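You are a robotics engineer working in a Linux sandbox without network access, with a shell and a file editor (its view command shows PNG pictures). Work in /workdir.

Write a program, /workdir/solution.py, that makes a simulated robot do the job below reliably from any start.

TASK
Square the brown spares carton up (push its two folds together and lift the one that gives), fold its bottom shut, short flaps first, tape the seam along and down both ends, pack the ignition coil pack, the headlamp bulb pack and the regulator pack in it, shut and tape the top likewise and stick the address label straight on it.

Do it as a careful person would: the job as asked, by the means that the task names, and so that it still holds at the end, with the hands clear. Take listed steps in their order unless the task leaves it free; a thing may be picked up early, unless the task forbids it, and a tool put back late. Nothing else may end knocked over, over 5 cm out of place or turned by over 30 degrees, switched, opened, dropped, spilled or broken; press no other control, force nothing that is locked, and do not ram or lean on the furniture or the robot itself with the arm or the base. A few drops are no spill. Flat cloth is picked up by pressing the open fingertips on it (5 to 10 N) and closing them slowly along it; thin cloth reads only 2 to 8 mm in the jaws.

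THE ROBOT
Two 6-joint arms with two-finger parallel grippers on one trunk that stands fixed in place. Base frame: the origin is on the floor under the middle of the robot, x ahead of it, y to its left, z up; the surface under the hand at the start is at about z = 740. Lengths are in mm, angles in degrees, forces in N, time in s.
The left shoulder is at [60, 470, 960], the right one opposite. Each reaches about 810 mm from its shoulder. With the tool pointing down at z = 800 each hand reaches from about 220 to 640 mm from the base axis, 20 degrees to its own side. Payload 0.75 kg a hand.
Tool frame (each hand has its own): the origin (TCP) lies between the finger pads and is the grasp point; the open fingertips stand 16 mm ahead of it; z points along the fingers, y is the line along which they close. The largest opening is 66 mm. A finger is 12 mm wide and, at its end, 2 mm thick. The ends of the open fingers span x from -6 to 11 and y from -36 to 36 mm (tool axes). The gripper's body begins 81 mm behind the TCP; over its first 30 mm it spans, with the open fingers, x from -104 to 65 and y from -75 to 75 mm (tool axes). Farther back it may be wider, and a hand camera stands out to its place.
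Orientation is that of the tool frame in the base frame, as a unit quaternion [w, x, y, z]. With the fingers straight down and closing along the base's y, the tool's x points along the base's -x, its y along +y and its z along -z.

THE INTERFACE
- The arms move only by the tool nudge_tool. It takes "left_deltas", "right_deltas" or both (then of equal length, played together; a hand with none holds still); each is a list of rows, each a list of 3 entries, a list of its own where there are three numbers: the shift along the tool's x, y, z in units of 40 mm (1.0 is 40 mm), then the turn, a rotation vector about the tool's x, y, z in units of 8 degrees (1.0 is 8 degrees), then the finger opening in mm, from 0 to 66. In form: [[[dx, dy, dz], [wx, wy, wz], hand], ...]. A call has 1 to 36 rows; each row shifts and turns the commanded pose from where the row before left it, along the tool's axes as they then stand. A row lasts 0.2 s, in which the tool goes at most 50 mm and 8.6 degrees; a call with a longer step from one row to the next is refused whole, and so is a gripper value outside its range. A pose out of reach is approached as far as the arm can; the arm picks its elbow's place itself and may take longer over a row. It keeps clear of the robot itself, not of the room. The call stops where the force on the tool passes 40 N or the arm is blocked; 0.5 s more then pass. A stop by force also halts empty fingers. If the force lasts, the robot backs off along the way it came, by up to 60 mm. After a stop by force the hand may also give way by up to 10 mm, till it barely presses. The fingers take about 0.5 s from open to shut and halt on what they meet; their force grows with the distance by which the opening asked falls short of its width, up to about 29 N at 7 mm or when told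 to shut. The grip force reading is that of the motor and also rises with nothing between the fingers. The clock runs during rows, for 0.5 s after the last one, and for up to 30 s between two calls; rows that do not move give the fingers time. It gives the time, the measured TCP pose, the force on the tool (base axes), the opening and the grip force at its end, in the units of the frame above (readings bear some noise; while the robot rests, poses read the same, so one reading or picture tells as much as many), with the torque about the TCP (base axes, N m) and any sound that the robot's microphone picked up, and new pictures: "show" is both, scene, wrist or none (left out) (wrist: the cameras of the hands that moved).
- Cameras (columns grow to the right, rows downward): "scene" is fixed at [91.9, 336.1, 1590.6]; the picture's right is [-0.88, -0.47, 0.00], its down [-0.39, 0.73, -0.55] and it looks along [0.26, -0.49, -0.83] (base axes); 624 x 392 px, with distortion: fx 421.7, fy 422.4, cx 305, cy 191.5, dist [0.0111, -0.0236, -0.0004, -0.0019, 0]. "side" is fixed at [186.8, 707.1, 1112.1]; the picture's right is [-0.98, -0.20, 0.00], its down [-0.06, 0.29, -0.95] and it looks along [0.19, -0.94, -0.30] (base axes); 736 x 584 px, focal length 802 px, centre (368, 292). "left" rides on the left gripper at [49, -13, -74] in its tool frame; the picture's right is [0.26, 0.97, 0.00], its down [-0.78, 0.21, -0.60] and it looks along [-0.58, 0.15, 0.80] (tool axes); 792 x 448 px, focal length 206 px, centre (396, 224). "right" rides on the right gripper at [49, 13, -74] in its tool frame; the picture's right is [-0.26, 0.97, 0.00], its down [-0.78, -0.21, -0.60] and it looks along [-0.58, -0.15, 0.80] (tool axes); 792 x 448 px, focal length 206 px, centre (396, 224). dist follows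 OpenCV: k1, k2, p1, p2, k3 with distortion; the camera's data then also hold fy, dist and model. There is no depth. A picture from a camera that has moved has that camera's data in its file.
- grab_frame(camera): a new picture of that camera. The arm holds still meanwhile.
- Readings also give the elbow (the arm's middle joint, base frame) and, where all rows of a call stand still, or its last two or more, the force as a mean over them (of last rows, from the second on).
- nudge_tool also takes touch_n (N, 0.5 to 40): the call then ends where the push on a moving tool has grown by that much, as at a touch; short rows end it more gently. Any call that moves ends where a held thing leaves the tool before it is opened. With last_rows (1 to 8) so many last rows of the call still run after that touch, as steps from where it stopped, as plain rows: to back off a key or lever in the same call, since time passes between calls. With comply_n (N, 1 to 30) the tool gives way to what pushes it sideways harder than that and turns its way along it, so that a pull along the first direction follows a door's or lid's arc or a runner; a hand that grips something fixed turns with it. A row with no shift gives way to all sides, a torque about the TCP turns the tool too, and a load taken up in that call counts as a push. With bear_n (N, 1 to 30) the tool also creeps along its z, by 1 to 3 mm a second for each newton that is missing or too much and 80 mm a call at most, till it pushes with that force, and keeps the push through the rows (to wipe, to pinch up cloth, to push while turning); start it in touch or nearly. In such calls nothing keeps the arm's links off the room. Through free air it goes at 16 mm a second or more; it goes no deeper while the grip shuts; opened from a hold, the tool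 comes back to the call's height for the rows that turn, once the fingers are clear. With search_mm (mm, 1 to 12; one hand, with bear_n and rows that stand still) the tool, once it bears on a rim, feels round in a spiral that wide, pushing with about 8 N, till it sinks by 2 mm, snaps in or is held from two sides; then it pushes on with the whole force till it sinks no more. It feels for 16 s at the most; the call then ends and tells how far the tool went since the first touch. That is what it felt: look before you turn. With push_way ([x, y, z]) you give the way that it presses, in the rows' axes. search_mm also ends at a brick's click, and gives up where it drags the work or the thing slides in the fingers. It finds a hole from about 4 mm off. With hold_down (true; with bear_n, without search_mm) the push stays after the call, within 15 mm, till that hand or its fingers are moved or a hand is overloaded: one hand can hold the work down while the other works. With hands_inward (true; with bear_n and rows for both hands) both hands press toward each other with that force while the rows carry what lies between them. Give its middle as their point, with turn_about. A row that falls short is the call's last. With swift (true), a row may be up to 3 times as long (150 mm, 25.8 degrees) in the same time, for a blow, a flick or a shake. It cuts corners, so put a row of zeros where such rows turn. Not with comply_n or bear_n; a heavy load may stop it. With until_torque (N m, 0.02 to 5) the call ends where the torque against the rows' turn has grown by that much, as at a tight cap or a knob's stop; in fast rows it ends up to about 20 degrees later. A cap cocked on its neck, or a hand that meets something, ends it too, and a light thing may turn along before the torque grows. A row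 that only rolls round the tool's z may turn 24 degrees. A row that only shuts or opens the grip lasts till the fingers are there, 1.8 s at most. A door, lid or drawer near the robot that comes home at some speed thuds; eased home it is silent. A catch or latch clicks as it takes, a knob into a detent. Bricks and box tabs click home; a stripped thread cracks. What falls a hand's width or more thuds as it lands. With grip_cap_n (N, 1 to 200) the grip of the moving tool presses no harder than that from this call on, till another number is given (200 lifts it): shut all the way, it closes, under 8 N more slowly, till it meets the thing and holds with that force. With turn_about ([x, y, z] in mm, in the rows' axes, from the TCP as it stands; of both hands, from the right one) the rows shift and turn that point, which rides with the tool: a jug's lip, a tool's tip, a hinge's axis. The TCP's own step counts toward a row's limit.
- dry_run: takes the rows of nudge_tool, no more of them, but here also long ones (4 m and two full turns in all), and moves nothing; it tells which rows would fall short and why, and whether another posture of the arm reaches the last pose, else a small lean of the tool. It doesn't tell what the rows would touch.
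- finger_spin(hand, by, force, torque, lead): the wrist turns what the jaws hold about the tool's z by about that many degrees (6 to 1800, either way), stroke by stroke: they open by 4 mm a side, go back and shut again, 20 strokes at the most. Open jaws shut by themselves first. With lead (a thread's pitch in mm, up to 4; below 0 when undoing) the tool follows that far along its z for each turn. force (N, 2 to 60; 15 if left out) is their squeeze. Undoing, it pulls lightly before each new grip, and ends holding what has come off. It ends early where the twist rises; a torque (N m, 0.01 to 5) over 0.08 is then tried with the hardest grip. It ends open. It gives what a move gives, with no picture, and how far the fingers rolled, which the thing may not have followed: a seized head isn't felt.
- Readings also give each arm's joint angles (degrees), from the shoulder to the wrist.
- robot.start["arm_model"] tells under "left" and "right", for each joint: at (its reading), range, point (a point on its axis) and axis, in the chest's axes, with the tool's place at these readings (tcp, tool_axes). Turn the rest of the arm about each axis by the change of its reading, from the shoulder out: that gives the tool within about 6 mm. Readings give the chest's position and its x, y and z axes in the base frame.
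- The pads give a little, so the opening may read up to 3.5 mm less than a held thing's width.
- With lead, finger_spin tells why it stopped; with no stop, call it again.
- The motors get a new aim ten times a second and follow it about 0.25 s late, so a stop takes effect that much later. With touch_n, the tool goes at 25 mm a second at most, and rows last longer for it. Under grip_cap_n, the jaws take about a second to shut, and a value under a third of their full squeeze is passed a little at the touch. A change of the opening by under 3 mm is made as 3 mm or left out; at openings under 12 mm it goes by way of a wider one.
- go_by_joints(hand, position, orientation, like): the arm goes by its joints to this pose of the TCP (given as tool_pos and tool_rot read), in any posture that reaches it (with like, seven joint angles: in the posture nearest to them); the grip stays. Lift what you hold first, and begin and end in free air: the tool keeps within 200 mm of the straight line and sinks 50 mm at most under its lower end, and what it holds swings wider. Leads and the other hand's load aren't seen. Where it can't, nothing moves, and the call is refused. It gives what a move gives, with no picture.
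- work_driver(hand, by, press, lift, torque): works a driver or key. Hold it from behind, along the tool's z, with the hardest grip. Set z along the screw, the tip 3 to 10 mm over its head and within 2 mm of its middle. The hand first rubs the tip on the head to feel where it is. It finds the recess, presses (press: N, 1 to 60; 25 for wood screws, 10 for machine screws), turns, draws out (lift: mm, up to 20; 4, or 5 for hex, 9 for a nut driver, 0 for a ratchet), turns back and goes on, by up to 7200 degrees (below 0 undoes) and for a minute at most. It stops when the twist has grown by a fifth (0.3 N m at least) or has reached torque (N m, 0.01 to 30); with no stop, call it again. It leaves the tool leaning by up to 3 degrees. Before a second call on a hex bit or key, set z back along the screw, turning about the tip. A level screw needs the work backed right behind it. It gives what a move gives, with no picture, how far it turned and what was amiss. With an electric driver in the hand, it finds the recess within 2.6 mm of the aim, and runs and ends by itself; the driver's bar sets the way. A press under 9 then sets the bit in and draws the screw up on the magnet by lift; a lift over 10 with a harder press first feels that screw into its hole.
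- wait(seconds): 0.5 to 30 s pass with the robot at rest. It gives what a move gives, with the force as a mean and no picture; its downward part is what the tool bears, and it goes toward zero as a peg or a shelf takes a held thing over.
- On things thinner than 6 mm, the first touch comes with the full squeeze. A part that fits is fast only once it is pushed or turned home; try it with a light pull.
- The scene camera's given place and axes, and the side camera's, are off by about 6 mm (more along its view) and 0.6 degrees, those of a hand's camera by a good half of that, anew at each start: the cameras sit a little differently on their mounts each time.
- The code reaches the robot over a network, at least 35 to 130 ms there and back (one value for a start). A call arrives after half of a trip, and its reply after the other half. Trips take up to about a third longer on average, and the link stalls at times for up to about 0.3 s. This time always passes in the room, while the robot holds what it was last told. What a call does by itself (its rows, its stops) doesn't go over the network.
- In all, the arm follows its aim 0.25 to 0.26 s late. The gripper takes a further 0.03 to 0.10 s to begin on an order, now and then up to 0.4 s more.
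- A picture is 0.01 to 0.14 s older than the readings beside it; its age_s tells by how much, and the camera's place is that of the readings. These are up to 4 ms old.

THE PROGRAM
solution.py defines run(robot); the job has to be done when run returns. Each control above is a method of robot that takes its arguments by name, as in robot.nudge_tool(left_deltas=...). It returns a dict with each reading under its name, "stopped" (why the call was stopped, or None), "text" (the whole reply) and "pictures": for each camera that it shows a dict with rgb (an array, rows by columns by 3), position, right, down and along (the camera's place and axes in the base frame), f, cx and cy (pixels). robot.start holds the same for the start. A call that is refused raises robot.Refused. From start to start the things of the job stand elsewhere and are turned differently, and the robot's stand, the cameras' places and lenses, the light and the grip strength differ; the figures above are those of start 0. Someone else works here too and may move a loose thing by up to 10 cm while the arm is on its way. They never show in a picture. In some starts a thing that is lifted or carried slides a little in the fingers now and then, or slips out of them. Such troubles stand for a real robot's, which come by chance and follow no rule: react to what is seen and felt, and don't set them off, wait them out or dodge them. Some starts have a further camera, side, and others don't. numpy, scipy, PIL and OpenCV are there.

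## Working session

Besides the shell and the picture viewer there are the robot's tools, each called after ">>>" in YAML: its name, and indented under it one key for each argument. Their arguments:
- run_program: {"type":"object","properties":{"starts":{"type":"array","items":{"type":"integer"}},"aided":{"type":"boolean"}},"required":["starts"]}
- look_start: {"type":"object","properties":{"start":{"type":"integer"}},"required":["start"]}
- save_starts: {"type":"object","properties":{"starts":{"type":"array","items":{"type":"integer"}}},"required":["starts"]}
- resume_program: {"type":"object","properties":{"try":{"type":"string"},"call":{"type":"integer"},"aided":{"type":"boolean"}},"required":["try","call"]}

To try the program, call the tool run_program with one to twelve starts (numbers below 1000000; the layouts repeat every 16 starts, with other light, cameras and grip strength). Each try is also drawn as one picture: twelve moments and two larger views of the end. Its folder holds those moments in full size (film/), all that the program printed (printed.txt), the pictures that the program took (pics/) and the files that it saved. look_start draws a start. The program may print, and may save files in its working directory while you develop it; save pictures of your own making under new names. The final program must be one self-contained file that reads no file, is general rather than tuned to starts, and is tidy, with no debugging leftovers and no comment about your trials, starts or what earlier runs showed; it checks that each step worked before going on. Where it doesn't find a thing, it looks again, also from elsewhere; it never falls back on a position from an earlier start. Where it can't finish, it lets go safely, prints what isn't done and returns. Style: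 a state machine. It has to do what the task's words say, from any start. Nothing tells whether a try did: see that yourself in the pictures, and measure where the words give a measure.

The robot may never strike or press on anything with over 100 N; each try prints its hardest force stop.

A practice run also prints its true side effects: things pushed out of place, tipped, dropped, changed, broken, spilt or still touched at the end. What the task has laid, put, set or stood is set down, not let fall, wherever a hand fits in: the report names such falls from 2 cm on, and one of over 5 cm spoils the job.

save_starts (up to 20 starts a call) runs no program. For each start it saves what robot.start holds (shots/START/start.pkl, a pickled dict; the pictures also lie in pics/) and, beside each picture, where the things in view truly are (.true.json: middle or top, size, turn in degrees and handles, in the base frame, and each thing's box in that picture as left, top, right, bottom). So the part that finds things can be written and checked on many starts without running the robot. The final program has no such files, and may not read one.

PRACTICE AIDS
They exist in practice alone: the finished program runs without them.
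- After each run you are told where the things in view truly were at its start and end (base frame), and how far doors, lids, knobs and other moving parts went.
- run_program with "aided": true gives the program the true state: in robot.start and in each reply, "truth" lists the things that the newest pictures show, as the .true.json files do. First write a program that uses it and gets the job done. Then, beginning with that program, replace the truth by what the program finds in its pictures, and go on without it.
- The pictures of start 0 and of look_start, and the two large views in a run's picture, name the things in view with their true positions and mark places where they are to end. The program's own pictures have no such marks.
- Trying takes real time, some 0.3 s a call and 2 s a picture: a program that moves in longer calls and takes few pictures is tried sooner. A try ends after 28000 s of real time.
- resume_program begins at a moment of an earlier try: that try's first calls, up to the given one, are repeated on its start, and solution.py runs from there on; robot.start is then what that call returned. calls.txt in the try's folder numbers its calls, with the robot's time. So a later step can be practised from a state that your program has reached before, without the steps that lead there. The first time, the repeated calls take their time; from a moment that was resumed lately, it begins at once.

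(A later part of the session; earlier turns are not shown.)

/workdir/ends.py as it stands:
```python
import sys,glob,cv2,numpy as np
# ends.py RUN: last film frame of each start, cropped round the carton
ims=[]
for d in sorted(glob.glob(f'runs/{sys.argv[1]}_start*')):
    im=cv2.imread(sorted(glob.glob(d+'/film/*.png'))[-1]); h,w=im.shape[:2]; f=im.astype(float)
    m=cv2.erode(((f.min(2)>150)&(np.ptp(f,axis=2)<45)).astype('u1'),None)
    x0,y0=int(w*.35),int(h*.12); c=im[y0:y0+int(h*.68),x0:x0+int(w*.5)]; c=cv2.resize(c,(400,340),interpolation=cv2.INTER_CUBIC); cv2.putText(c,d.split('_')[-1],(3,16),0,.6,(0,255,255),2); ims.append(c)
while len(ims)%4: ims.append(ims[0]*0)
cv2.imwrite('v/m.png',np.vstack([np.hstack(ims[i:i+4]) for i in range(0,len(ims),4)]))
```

```bash
cd /workdir && cat tidy.py && cat mock.py && wc -l src/* info.txt
```

```text
"""src -> final.py (self-contained, tidy)."""
import ast, sys, builtins, copy
from pretty import pretty
from names import *
def S(t): return ast.Expr(ast.Constant(t))
def strip(n):
    for f in('body','orelse'):
        b=getattr(n,f,None)
        if isinstance(b,list):
            keep=[]
            for x in b:
                c=x.value if isinstance(x,ast.Expr) and isinstance(x.value,ast.Call) else None
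                if c and isinstance(c.func,ast.Attribute) and c.func.attr in('tell','set_printoptions'): continue
                if c and isinstance(c.func,ast.Name) and c.func.id=='print' and isinstance(c.args[0],ast.Constant): continue
                if isinstance(x,ast.Assign) and isinstance(x.value,ast.Lambda) and isinstance(x.targets[0],ast.Name):
                    x=ast.FunctionDef(x.targets[0].id,x.value.args,[ast.Return(x.value.body)],[],lineno=0)
                strip(x); keep.append(x)
            assert keep or not b,ast.unparse(n)
            setattr(n,f,keep)
    for h in getattr(n,'handlers',[]): strip(h)
def ids(n): return {x.id for x in ast.walk(n) if isinstance(x,ast.Name)}|{x.arg for x in ast.walk(n) if isinstance(x,ast.arg)}|{x.name for x in ast.walk(n) if isinstance(x,ast.FunctionDef) and x is not n}
def bound(n): return {x.id for x in ast.walk(n) if isinstance(x,ast.Name) and isinstance(x.ctx,ast.Store)}|{x.arg for x in ast.walk(n) if isinstance(x,ast.arg)}|{x.name for x in ast.walk(n) if isinstance(x,ast.FunctionDef) and x is not n}
def rename(n,m,where):
    have=ids(n); m={a:b for a,b in m.items() if a in have}
    clash=[b for b in m.values() if b in have and b not in m or list(m.values()).count(b)>1]; assert not clash,(where,clash)
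    for x in ast.walk(n):
        if isinstance(x,ast.Name): x.id=m.get(x.id,x.id)
        elif isinstance(x,ast.arg): x.arg=m.get(x.arg,x.arg)
        elif isinstance(x,ast.FunctionDef) and x is not n: x.name=m.get(x.name,x.name)
def pairs(t): return dict(w.split('=') for w in t.split())
def function(n,name,file):
    doc,ren=(INFO.pop(name,'').split('|')+[''])[:2]; m={}; local=bound(n)
    if '.' in name: m[n.args.args[0].arg]='self'
    if file!='see':
        if 'h' in local and 'hand' not in local: m['h']='hand'
        if 'A' in local and '.' in name: m['A']='arms'
    own=pairs(ren); assert set(own)<=local,(name,set(own)-local)
    m.update(own); m.update({a:b for a,b in pairs(GLOBAL).items() if a not in local}); rename(n,m,name); document(n,doc,name)
    for key,note in NOTES.pop(name,{}).items():
        hits=[(b,i) for x in ast.walk(n) for b in(getattr(x,'body',None),) if isinstance(b,list) for i,y in enumerate(b) if ast.unparse(y).replace(' ','').startswith(key.replace(' ',''))]
        assert hits,(name,key); b,i=hits[0]; b.insert(i,S('# '+note))
def document(n,doc,name):
    if doc.strip():
        if ast.get_docstring(n): n.body.pop(0)
        n.body.insert(0,S(doc.strip()))
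    if not ast.get_docstring(n) and not name.endswith('__') and '-v' in sys.argv: print('no doc',name)
out=[]
for file,title in FILES.items():
    m=ast.parse(open(f'src/{file}.py').read()); strip(m); out.append(S('## '+title))
    for n in m.body:
        if isinstance(n,ast.FunctionDef): function(n,n.name,file); n.name=pairs(GLOBAL).get(n.name,n.name)
        elif isinstance(n,ast.ClassDef):
            document(n,INFO.pop(n.name,''),n.name)
            for f in n.body:
                if isinstance(f,ast.FunctionDef): function(f,f'{n.name}.{f.name}',file)
        elif isinstance(n,ast.Assign):
            first=next(x.id for x in ast.walk(n.targets[0]) if isinstance(x,ast.Name)); rename(n,pairs(GLOBAL),first)
            if first in INFO: out.append(S('# '+INFO.pop(first)))
        out.append(n)
assert not INFO and not NOTES,(list(INFO),list(NOTES))
m=ast.Module(out,[]); used={x.id for x in ast.walk(m) if isinstance(x,ast.Name) and isinstance(x.ctx,ast.Load)}|{x.attr for x in ast.walk(m) if isinstance(x,ast.Attribute)}|{x.value for x in ast.walk(m) if isinstance(x,ast.Constant)}
for n in ast.walk(m):
    if isinstance(n,ast.FunctionDef):
        if n.name not in used|{'run'} and not n.name.startswith('__'): print('unused',n.name)
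        loads={x.id for x in ast.walk(n) if isinstance(x,ast.Name) and isinstance(x.ctx,ast.Load)}
        if u:=bound(n)-loads-{'_','self'}: print('unused in',n.name,u)
text=HEAD+'\n\n'+pretty(ast.fix_missing_locations(m))
def bare(t):
    t=copy.deepcopy(t)
    for n in ast.walk(t):
        if isinstance(getattr(n,'body',None),list): n.body=[x for x in n.body if not(isinstance(x,ast.Expr) and isinstance(x.value,ast.Constant)) and not isinstance(x,(ast.Import,ast.ImportFrom))]
    return ast.unparse(t)
assert bare(ast.parse(text))==bare(m)
open('final.py','w').write(text); g={}; exec(compile(text,'final.py','exec'),g); t=ast.parse(text)
for n in t.body:
    for f in([n] if isinstance(n,ast.FunctionDef) else n.body if isinstance(n,ast.ClassDef) else []):
        if isinstance(f,ast.FunctionDef) and (u:=ids(f)-bound(f)-set(g)-set(dir(builtins))-{'trouble'}): print('UNDEFINED',f.name,u)
print('unused globals',[k for k in g if k not in used and not k.startswith('__') and k!='run'])
L=text.split('\n'); print(len(L),'lines, longest',max(map(len,L)))
"""mock.py run state-index state [n states] [patch]: run the states kinematically, to catch errors and reach failures"""
import sys,re,glob,pickle
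src=''.join(open(f'src/{n}.py').read() for n in('head','kin','see','arms'))
job=''.join(open(f).read() for f in sorted(glob.glob('src/j?.py')))
exec(compile(src+job.replace('raise Trouble(','warn(').replace("if b==8 and","if 0 and"),'all','exec')); LINES=(src+job).split('\n')
def I(v): return ' '.join(str(int(round(x))) for x in v)
def warn(m): print('   warn:',m)
d=pickle.load(open(glob.glob(f'runs/{sys.argv[1]}*/job.pkl')[0],'rb')); j,a,r,n,T,_=pickle.loads(list(d.values())[int(sys.argv[2])])
class Fake:
    n=0; rows=0; start=a['now']; Refused=KeyError
    def nudge_tool(s,**k):
        A=JOB.arms; now=dict(A.now,stopped=None,text='snap'); s.n+=1; s.rows+=max(len(v) for a,v in k.items() if 'deltas' in a)+2.5
        for h in SIDE:
            if h+'_deltas' in k:
                q=ikn(h,*A.goal[h],A.joints(h))-JOB.rig.zeros(h)[:6]; p,R=fk(h,q); now.update({h+'_tool_pos':p,h+'_tool_rot':list(np.roll(Rot.from_matrix(R).as_quat(),1)),h+'_joint angles':np.insert(q,2,0),h+'_finger_gap':A.gap[h] or 22})
        return now
    def wait(s,**k): return JOB.arms.now
JOB=Job(Fake()); JOB.__dict__.update(j); JOB.arms.__dict__.update(a); JOB.rig.__dict__.update(r); JOB.state=sys.argv[3]
JOB.unpacked=[Pack(*k) if isinstance(k,tuple) else Pack(k,PACKS[k],None).resting(JOB.places[k],JOB.level(JOB.places[k])) for k in JOB.unpacked]
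if not isinstance(JOB.gun_rest,tuple): JOB.gun_rest=None
Job.tell=lambda *a:None; Job.view=lambda *a:type('v',(),{'shows':lambda s,k,p:np.ones(p.shape[:-1])})(); Job.locate=lambda s,w,m,g,*a,**k:np.array(g[0],float); Job.find_gun_in_hand=lambda s:True; Job.find_held=lambda s,*a:a[-1]
_c=Arms.commands; LEAST={}
def commands(s,h,path):
    out=_c(s,h,path); q=s.joints(h)
    for w in path: n=ikn(h,*w[:2],q); LEAST[h]=min(LEAST.get(h,99),margin(n)); LEAST['jump']=max(LEAST.get('jump',0),np.abs(n-q).max()); q=n
    LEAST['stand']=min(LEAST.get('stand',99),clearance(STAND,[w[:2] for w in path])); return out
Arms.commands=commands
if len(sys.argv)>5: exec(sys.argv[5])
import traceback
try:
    for i in range(int(sys.argv[4]) if len(sys.argv)>4 else 1):
        st=JOB.state; LEAST.clear(); JOB.state=getattr(JOB,st)(); print(st,'calls',JOB.robot.n,'t',round(JOB.robot.rows*.2),{k:round(v) for k,v in LEAST.items()})
        if not JOB.state: break
except Exception as e:
    for f in traceback.extract_tb(e.__traceback__)[1:]: print(f.name,'|',LINES[f.lineno-1].strip()[:130] if f.filename=='all' else '')
    print(repr(e))
   121 src/arms.py
   133 src/arms0.py
    36 src/base0.py
    80 src/dev.py
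     3 src/devlog.py
     7 src/head.py
    74 src/j1.py
   141 src/j2.py
   157 src/j3.py
   116 src/j4.py
    43 src/j5.py
   143 src/j6.py
    60 src/j7.py
    55 src/j9.py
    49 src/kin.py
   262 src/see.py
   189 info.txt
  1669 total
```

```bash
cd /workdir; grep -n "== state" runs/126_start60/log.txt | tail -12; grep -c "== state" runs/126_start60/log.txt
```

```text
0
```

```bash
cd /workdir && python3 ends.py 138 && cat src/j1.py && grep -n -i "label" info.txt names.py
```

```text
SURVEY={'left':((300,70,910,0,45,200),(430,140,920,-70,20,220),(390,0,920,-30,30,150),(440,20,910,-110,50,150),(380,260,980,-90,50,120)),
        'right':((310,-300,960,-20,35,150),(300,-310,950,50,50,210),(430,-480,910,100,30,210),(440,-440,930,110,0,130),(400,-520,940,80,50,110))}
PARKS=[V(a,-42,128,0,75,0) for a in(0,-35,35,-70,70)]+[V(a,10,90,0,5,0) for a in(-35,70)]
def hidden_share(hand,q,eye,points):
    """The share of the points that the arm hides from the eye."""
    p,R,elbow,wrist=fk(hand,q,True); k=np.linspace(0,1,7)[:,None]; rays=points-eye; rays/=norm(rays,axis=1)[:,None]
    balls=np.vstack([a+(b-a)*k for a,b in((shoulder(hand),elbow),(elbow,wrist),(wrist,p))])
    return (norm(np.cross(rays[:,None],balls-eye),axis=2)<np.r_[[45]*15,60,95,100,85,55,40]).any(1).mean()
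def vantage(hand,target,far=270,tilt=40,swing=0):
    """A pose from which the hand's camera sees the target just ahead of the fingers."""
    R=tilted(rz(np.radians(swing))@((target-shoulder(hand))*[1,1,0]),tilt)
    for more in range(0,200,20):
        p=target-R@(CAMP[hand]+(far+more)*V(-.17,0,.98))
        if margin(ik(hand,p,R))>12: break
    cramped=norm((p-R[:,2]*L3-shoulder(hand))[:2])<220
    return vantage(hand,target,far,tilt-5,swing) if cramped and tilt>0 else(p,R)
def chart(rig,views):
    """Find the things in the first view and calibrate on them, till all views bear out every one."""
    places={n:x for n in THINGS for x,share in[spot(views[:1],n)] if share>.45}
    if len(places)<3: raise Trouble('too few things are in sight')
    for least in(.45,.45,.42,.38,.35):
        places,shares=rig.calibrate(views,places)
        if 'gun' in places and norm((x:=by_handle(views,places['gun'])[0])-places['gun'])>15: places['gun']=x; continue
        if min(np.median([a for v,a in shares.items() if v.name==c]) for c in('scene',*SIDE))<least: continue
        places={n:x for n,x in places.items() if fit(views,THINGS[n],x,(8,8,6))[2]>.35}
        seen={n:spot(views,n) for n in THINGS if n in PACKS or n not in places}
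        print('   seen',{n:(I(x),round(float(a),2)) for n,(x,a) in seen.items()})
        changed={n:x for n,(x,share) in seen.items() if share>.35 and (n not in places or norm(x[:2]-places[n][:2])>5 and share>fit(views,THINGS[n],places[n],(8,8,6))[2])}
        if not changed and len(places)==len(THINGS): return places
        places.update(changed)
    raise Trouble('the pictures do not agree')
class Looking:
    """Finding things with the cameras."""
    def view(s,name):
        pic=s.robot.grab_frame(camera=name)['pictures'][name]
        return s.rig.view(name,pic,None if name=='scene' else s.arms.raw(name))
    def park(s,floor):
        """Take both arms out of the scene camera's way."""
        eye=V(*s.robot.start['pictures']['scene']['position']) if s.eye is None else s.eye; s.eye=eye
        area=np.stack(np.meshgrid(np.arange(280,620,40.),np.arange(-620,320,40.),[760]),-1).reshape(-1,3)
        s.arms.play({h:s.arms.over(h,*fk(h,min(PARKS,key=lambda q:round(hidden_share(h,q,eye,area)*25))),floor,66) for h in SIDE})
    def locate(s,what,make,guesses,spread,cameras,target,floor,least=.4,wide=(110,7,36,6)):
        """Fit a model near one of the guesses; failing that search widely, then look again from elsewhere."""
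        A=s.arms; home={h:A.goal[h] for h in SIDE if h in cameras and not A.laden(h)}
        for swing in(None,0,25) if home else(None,):
            if swing is not None: A.play({h:A.over(h,*vantage(h,target,swing=swing*SIDE[h]),floor) for h in home})
            views=[s.view(c) for c in cameras]; best=lambda starts:max((fit(views,make,y,spread,(8,6,4,3)) for x in starts for y in(x,search(views,make,x,15,3,6,3))),key=lambda f:f[2])
            found=best(guesses)
            if found[2]<least+.12:
                other=best([search(views,make,x,*wide) for x in guesses])
                if other[2]>found[2]+.05: found=other
            print('   found',s.robot.n,np.round(found[0],1).tolist(),np.round(found[1][:2],1),round(found[2],2))
            if found[2]>=least and found[1][:2].max()<3:
                if swing is not None and norm(found[0][:2]-guesses[0][:2])<25: A.play({h:A.over(h,*home[h],floor) for h in home})
                return found[0]
        raise Trouble(f'the {what} is not to be seen')
    def look_round(s,target,floor):
        """The scene with both arms parked, and a place in it as the nearer hand sees it from three sides."""
        A=s.arms; s.park(floor); views=[s.view('scene')]; place=target(views[0]); h='left' if place[1]>-80 else 'right'
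        for swing in(-35,0,35):
            with suppress(OutOfReach): A.play({h:A.over(h,*vantage(h,place,max(270,floor-place[2]+80),swing=swing),floor)}); views.append(s.view(h))
        return views,place
    def survey(s):
        """Look over the table from several places; find the things and calibrate cameras and joints on them."""
        s.rig.fix=np.zeros(30); s.rig.levels={}; s.arms.reset(); s.park(900); scene=s.view('scene'); views=[scene]
        for poses in zip(*SURVEY.values()):
            s.arms.play({h:s.arms.over(h,V(*w[:3]),tilted(heading(w[3]),*w[4:]),860) for h,w in zip(SURVEY,poses)})
            views+=[s.view(h) for h in SIDE]
        s.rig.levels={c:np.median([v.levels for v in views if v.name==c],0) for c in('scene',*SIDE)}; s.places=chart(s.rig,views)
        s.unpacked=[Pack(k,size,None).resting(s.places[k],TABLE+9) for k,size in PACKS.items()]
        s.arms.reset(); packs=sum((pack.shape() for pack in s.unpacked[1:]),s.unpacked[0].shape())
        x=search([scene],BOARD,V(*packs.C.mean(0)[:2],s.places[BLUE][2]),16,4,10,5); s.places['board']=fit([scene],lambda x:BOARD(x)+packs,x,(8,8,6))[0]
        return 'draw_near'
info.txt:34:LABEL: The label, the feeder that offers it, and the robot's own stand.
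info.txt:179:LABEL_AT: How far the label's middle goes beside the seam.
info.txt:180:at_feeder: The left hand's pose at the label's free end, or that far back and up from it.
info.txt:181:Labelling.take_label: |k=skew w=where
info.txt:182:Labelling.lay_label: |t=radians a=raised
info.txt:183:Labelling.press_label: Press the label down all over.|a=along w=touch
names.py:1:HEAD='''"""Square a flat carton up, shut and tape its bottom, pack it, shut and tape its top and label it.
names.py:23:       'j5':'Turning the carton over','j6':'Packing','j7':'Labelling','j9':'The state machine'}
```

View /workdir/v/m.png

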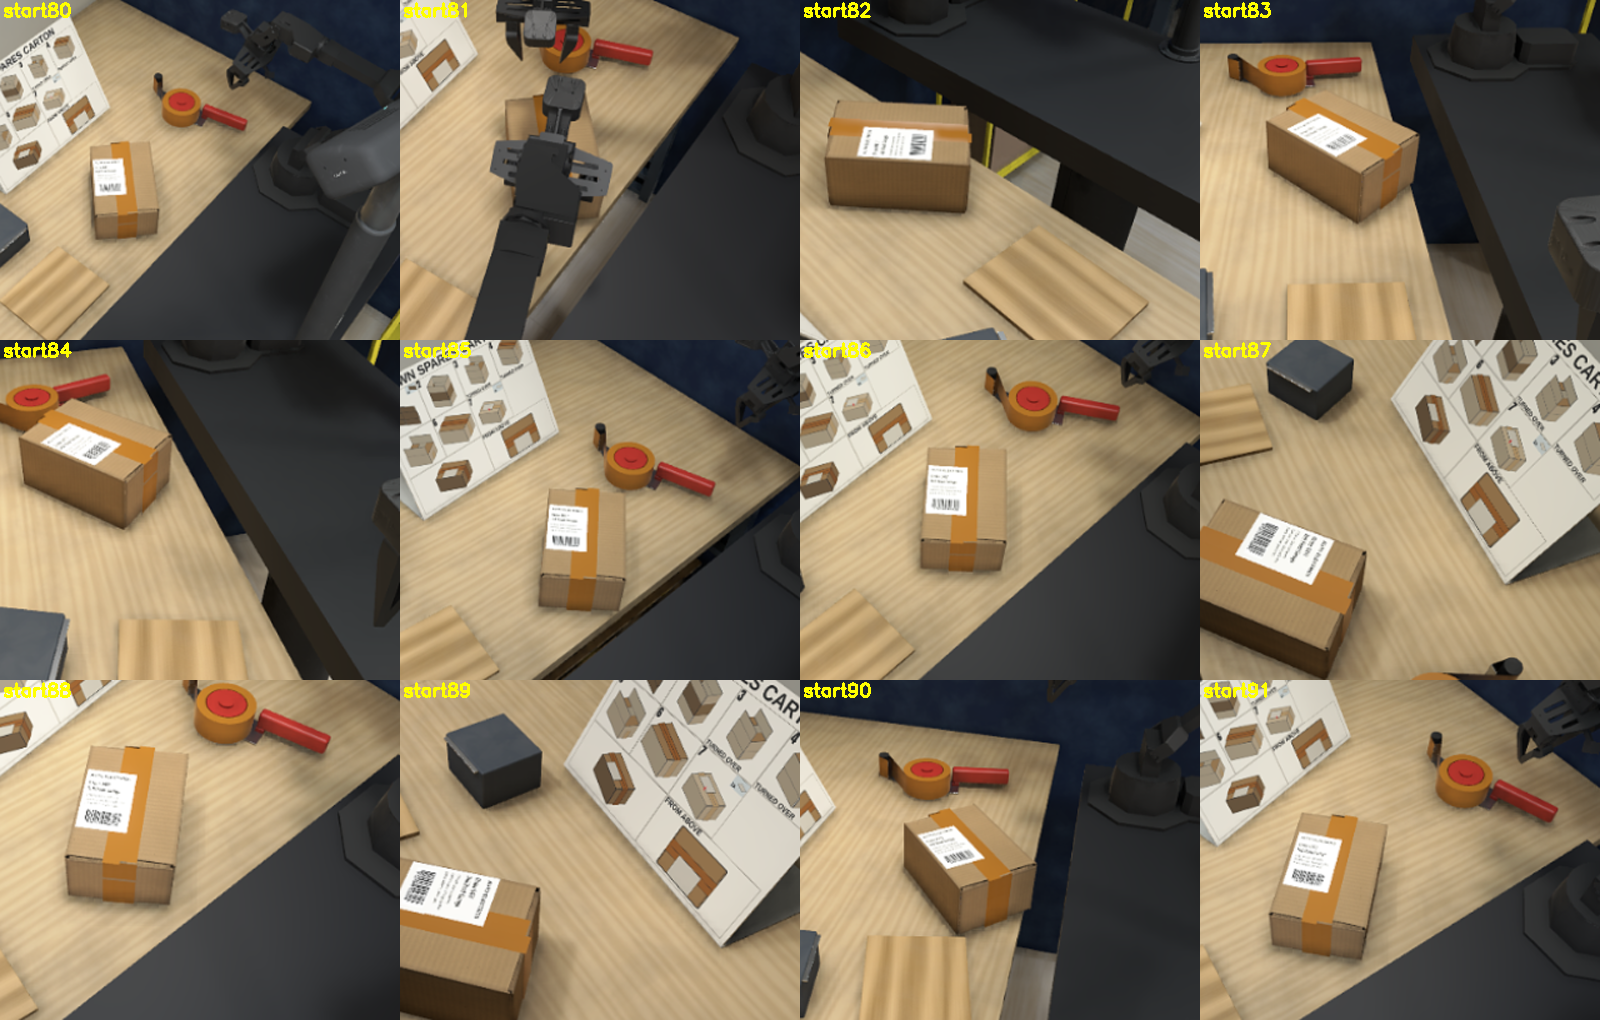

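```bash
cd /workdir && ls runs/126_start60* | head; cat runs/126_start60*/log.txt | grep -n "==" | tail -8;  cat runs/126_start60*/log.txt | grep -c "=="; python3 mock.py 126_start60 55 take_label 5 "fit=lambda *a:(0,0,0)"
```

```text
calls.txt
film
film.png
job.pkl
log.txt
p100_left.pkl
p101_right.pkl
p104_scene.pkl
p105_right.pkl
p106_right.pkl
307:== put_gun call 486 t=863 real=1183
314:== check_tape call 496 t=889 real=1215
318:== take_label call 498 t=899 real=1227
323:== lay_label call 514 t=914 real=1243
328:== press_label call 526 t=946 real=1306
329:== check_label call 532 t=980 real=1347
332:== finish call 533 t=984 real=1354
335:== end call 540 t=990 real=1358
62
take_label calls 9 t 15 {'left': 16, 'jump': 6, 'stand': 44}
aim_label calls 10 t 19 {'left': 30, 'jump': 6, 'stand': 99, 'right': 48}
lay_label calls 18 t 45 {'left': 24, 'jump': 6, 'stand': 24, 'right': 42}
press_label calls 24 t 79 {'right': 42, 'jump': 4, 'stand': 99}
check_label calls 25 t 83 {'left': 46, 'jump': 14, 'stand': 69, 'right': 48}
```

```bash
cd /workdir; cat mk.sh; cat src/dev.py; ./mk.sh "" ""; sed -n 175,189p info.txt
```

```text
#!/bin/bash
# mk.sh "until states" "patch code"
cd /workdir; cat src/{head,devlog,kin,see,arms}.py src/j?.py exp/tr.py src/dev.py > solution.py
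printf 'UNTIL="%s".split()\nPATCH="""%s"""\n' "$1" "$2" >> solution.py; python3 -m py_compile solution.py

import glob,traceback
class Proxy:
    def __init__(s,r): s.r=r; s.start=s.last=r.start; s.n=s.nt=0; s.Refused=r.Refused; s.truth={}; s.pics=0; s.note(r.start)
    def note(s,r):
        for t in r.get('truth') or []: s.truth[t['name'].replace('brown spares ','')]=dict(t,n=s.n)
    def __getattr__(s,name):
        f=getattr(s.r,name)
        def call(**k):
            r=f(**k); s.n+=1; s.note(r)
            if 't' in r: s.last=r; s.nt=s.n
            if name=='grab_frame':
                c=k['camera']; pickle.dump(dict(r['pictures'][c],truth=r.get('truth'),q={h:JOB.arms.raw(h) for h in SIDE}),open(f'p{s.n}_{c}.pkl','wb'))
            else:
                if r['stopped']: print('  STOP',s.n,r['stopped'][:150])
                for l in r['text'].split('\n'):
                    if 'heard' in l or 'out of reach' in l or 'fell short' in l or 'falls short' in l: print('   >>',s.n,l[:160])
            return r
        return call
def _key(r): return (r['t'],*r['left_tool_pos'],*r['right_tool_pos'])
def I(v): return ' '.join(str(int(round(x))) for x in v)
def _tell(s,name=None,cams=('scene',)):
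    r=s.robot; n=r.n
    if not AIDED and not (name or '').startswith('tr'):
        A=s.arms; return print('   U',name or '',*[f"{h[0]} e {I(A.error(h))} f {I(A.felt(h))} g{A.opening(h):.0f}" for h in SIDE])
    for c in cams:
        try: pic=r.grab_frame(camera=c)['pictures'][c]
        except Exception: continue
        if name: cv2.imwrite(name+{'scene':'c','side':'i','right':'r','left':'l'}[c]+'.png',pic['rgb'][:,:,::-1])
    T={k:t for k,t in r.truth.items() if t['n']>n}; A=s.arms
    try: c,B,th=truthbox(T); o=f"c {I(c)} l {np.degrees(np.arctan2(B[1,0],B[0,0])):.0f}/{np.degrees(np.arcsin(B[2,0])):.0f} hz {B[2,2]:.2f} th {th:.0f}"
    except Exception: o='-'
    fl=lambda e:'/'.join(str(round(T[k]['now'])) if (k:=f'carton {w} {e} flap') in T else '-' for w in('front','back','left','right'))
    if 'red tape gun' in T and A.load['right'][0]:
        g=T['red tape gun']; rim=Rim(s.places['box'],s.end); p,R=A.pose('right'); d=unit(V(*g['centre'])-g['handles'][0]); G0=R@gun_in_hand(V(62,0,0,0,0,3) if s.held is None else s.held)[1]
        G=Rot.align_vectors([d,G0[:,1]],[unit(V(93.4,17,0)),Y],weights=[100,1])[0].as_matrix(); ro=V(*g['centre'])+G@V(135,-52,0)-(c+Z*50.5 if o!='-' else rim.c)
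        o+=f" ro {I((ro@rim.along,ro@rim.across,ro[2]))} gt {I(logR(G0.T@G))}"
    print('   T',name or '',o,'B',fl('bottom'),'T',fl('top'),'|',*[f"{h[0]} e {I(A.error(h))} f {I(A.felt(h))} g{A.opening(h):.0f}" for h in SIDE])
def _felt(s,h):
    """The force that the hand exerts, from how far its joints trail their command."""
    q=s.raw(h); aim=ikn(h,*s.cmd[h],q)
    if aim is None: return O
    return np.linalg.lstsq(jac(h,q)[:3].T/STIFF[:,None],np.radians(aim+SAG-PLAY*s.way[h]-q-s.bend(h,q,np.zeros(6))),rcond=None)[0]
Arms.felt=_felt
def _safe(s,*a):
    try: _tell(s,*a)
    except Exception as e: print('   tell failed',repr(e)[:80])
Job.tell=_safe
_cal=Rig.calibrate
def _calibrate(s,views,places):
    p,sh=_cal(s,views,places); print('   cal',' '.join(f'{n}:{I(x)}' for n,x in p.items()),'|',I([100*a for a in sh.values()]),'| q',I(s.fix[6:12]),',',I(s.fix[18:24])); return p,sh
Rig.calibrate=_calibrate
def run(robot):
    global JOB,AIDED
    P=Proxy(robot); JOB=job=Job(P); states={}; AIDED='truth' in robot.start or any('truth' in x for x in [robot.start])
    if robot.start['t']>0:
        best=(1e9 if 'PEEK' in PATCH else 40,None,None)
        for f in sorted(glob.glob('/workdir/runs/*/job.pkl'))[::-1]:
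            try: d=pickle.load(open(f,'rb'))
            except Exception: continue
            for k in d:
                e=np.abs(np.array(k)-_key(robot.start)).max()
                if e<best[0]-1e-6: best=(e,f,d[k])
        j,a,r,P.n,P.truth,AIDED=pickle.loads(best[2]); job.__dict__.update(j); job.arms.__dict__.update(a); job.rig.__dict__.update(r); P.nt=P.n; print('resumed',best[:2])
        job.arms.__dict__.setdefault('below',{h:O[None] for h in SIDE}); exec(PATCH,globals())
        if 'PEEK' in PATCH: return
        job.unpacked=[Pack(*k) if isinstance(k,tuple) else Pack(k,PACKS[k],None).resting(job.places[k],job.level(job.places[k])) for k in job.unpacked]
        if not isinstance(job.gun_rest,tuple): job.gun_rest=None
    step=Job.step; t0=time.time()
    def hooked(s):
        s.arms.now={a:b for a,b in s.arms.now.items() if a not in('pictures','truth')}
        strip=lambda o:{a:[(p.kind,p.size,p.x) for p in b] if a=='unpacked' else b for a,b in o.__dict__.items() if a not in('robot','arms','rig')}
        if P.last is not robot.start: states[_key(P.last)]=pickle.dumps((strip(s),strip(s.arms),strip(s.rig),P.nt,P.truth,AIDED)); pickle.dump(states,open('job.pkl','wb'))
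        print(f"== {s.state} call {P.nt} t={P.last['t']:.0f} real={time.time()-t0:.0f}")
        if s.state in UNTIL and P.last is not robot.start: s.state=None; return
        step(s)
    Job.step=hooked
    try: job.work()
    except Exception: print(*[l[:150] for l in traceback.format_exc().split('\n') if l.strip() and not set(l)<=set(' ~^')][-6:],sep='\n'); job.tell('end',('scene','side'))
    print(f"== end call {P.n} t={P.last['t']:.0f} real={time.time()-t0:.0f}")
Packing.pass_on: Move a pack to where the right hand can take it for stowing.
Packing.in_carton: |a=along b=across
Packing.stow: |z=height
Packing.sort_out: |f=result y=start
LABEL_AT: How far the label's middle goes beside the seam.
at_feeder: The left hand's pose at the label's free end, or that far back and up from it.
Labelling.take_label: |k=skew w=where
Labelling.lay_label: |t=radians a=raised
Labelling.press_label: Press the label down all over.|a=along w=touch
RETRY: The state that takes the job up again after a state has failed, where it is not that state itself.
Job.tick: Note that a part of the job is done.
Job.let_go: |d=far
Job.step: Run one state; trouble leads to recovery, or to the end if there has been too much of it.
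Job.work: Run states until the job is over.
run: Do the job.
```

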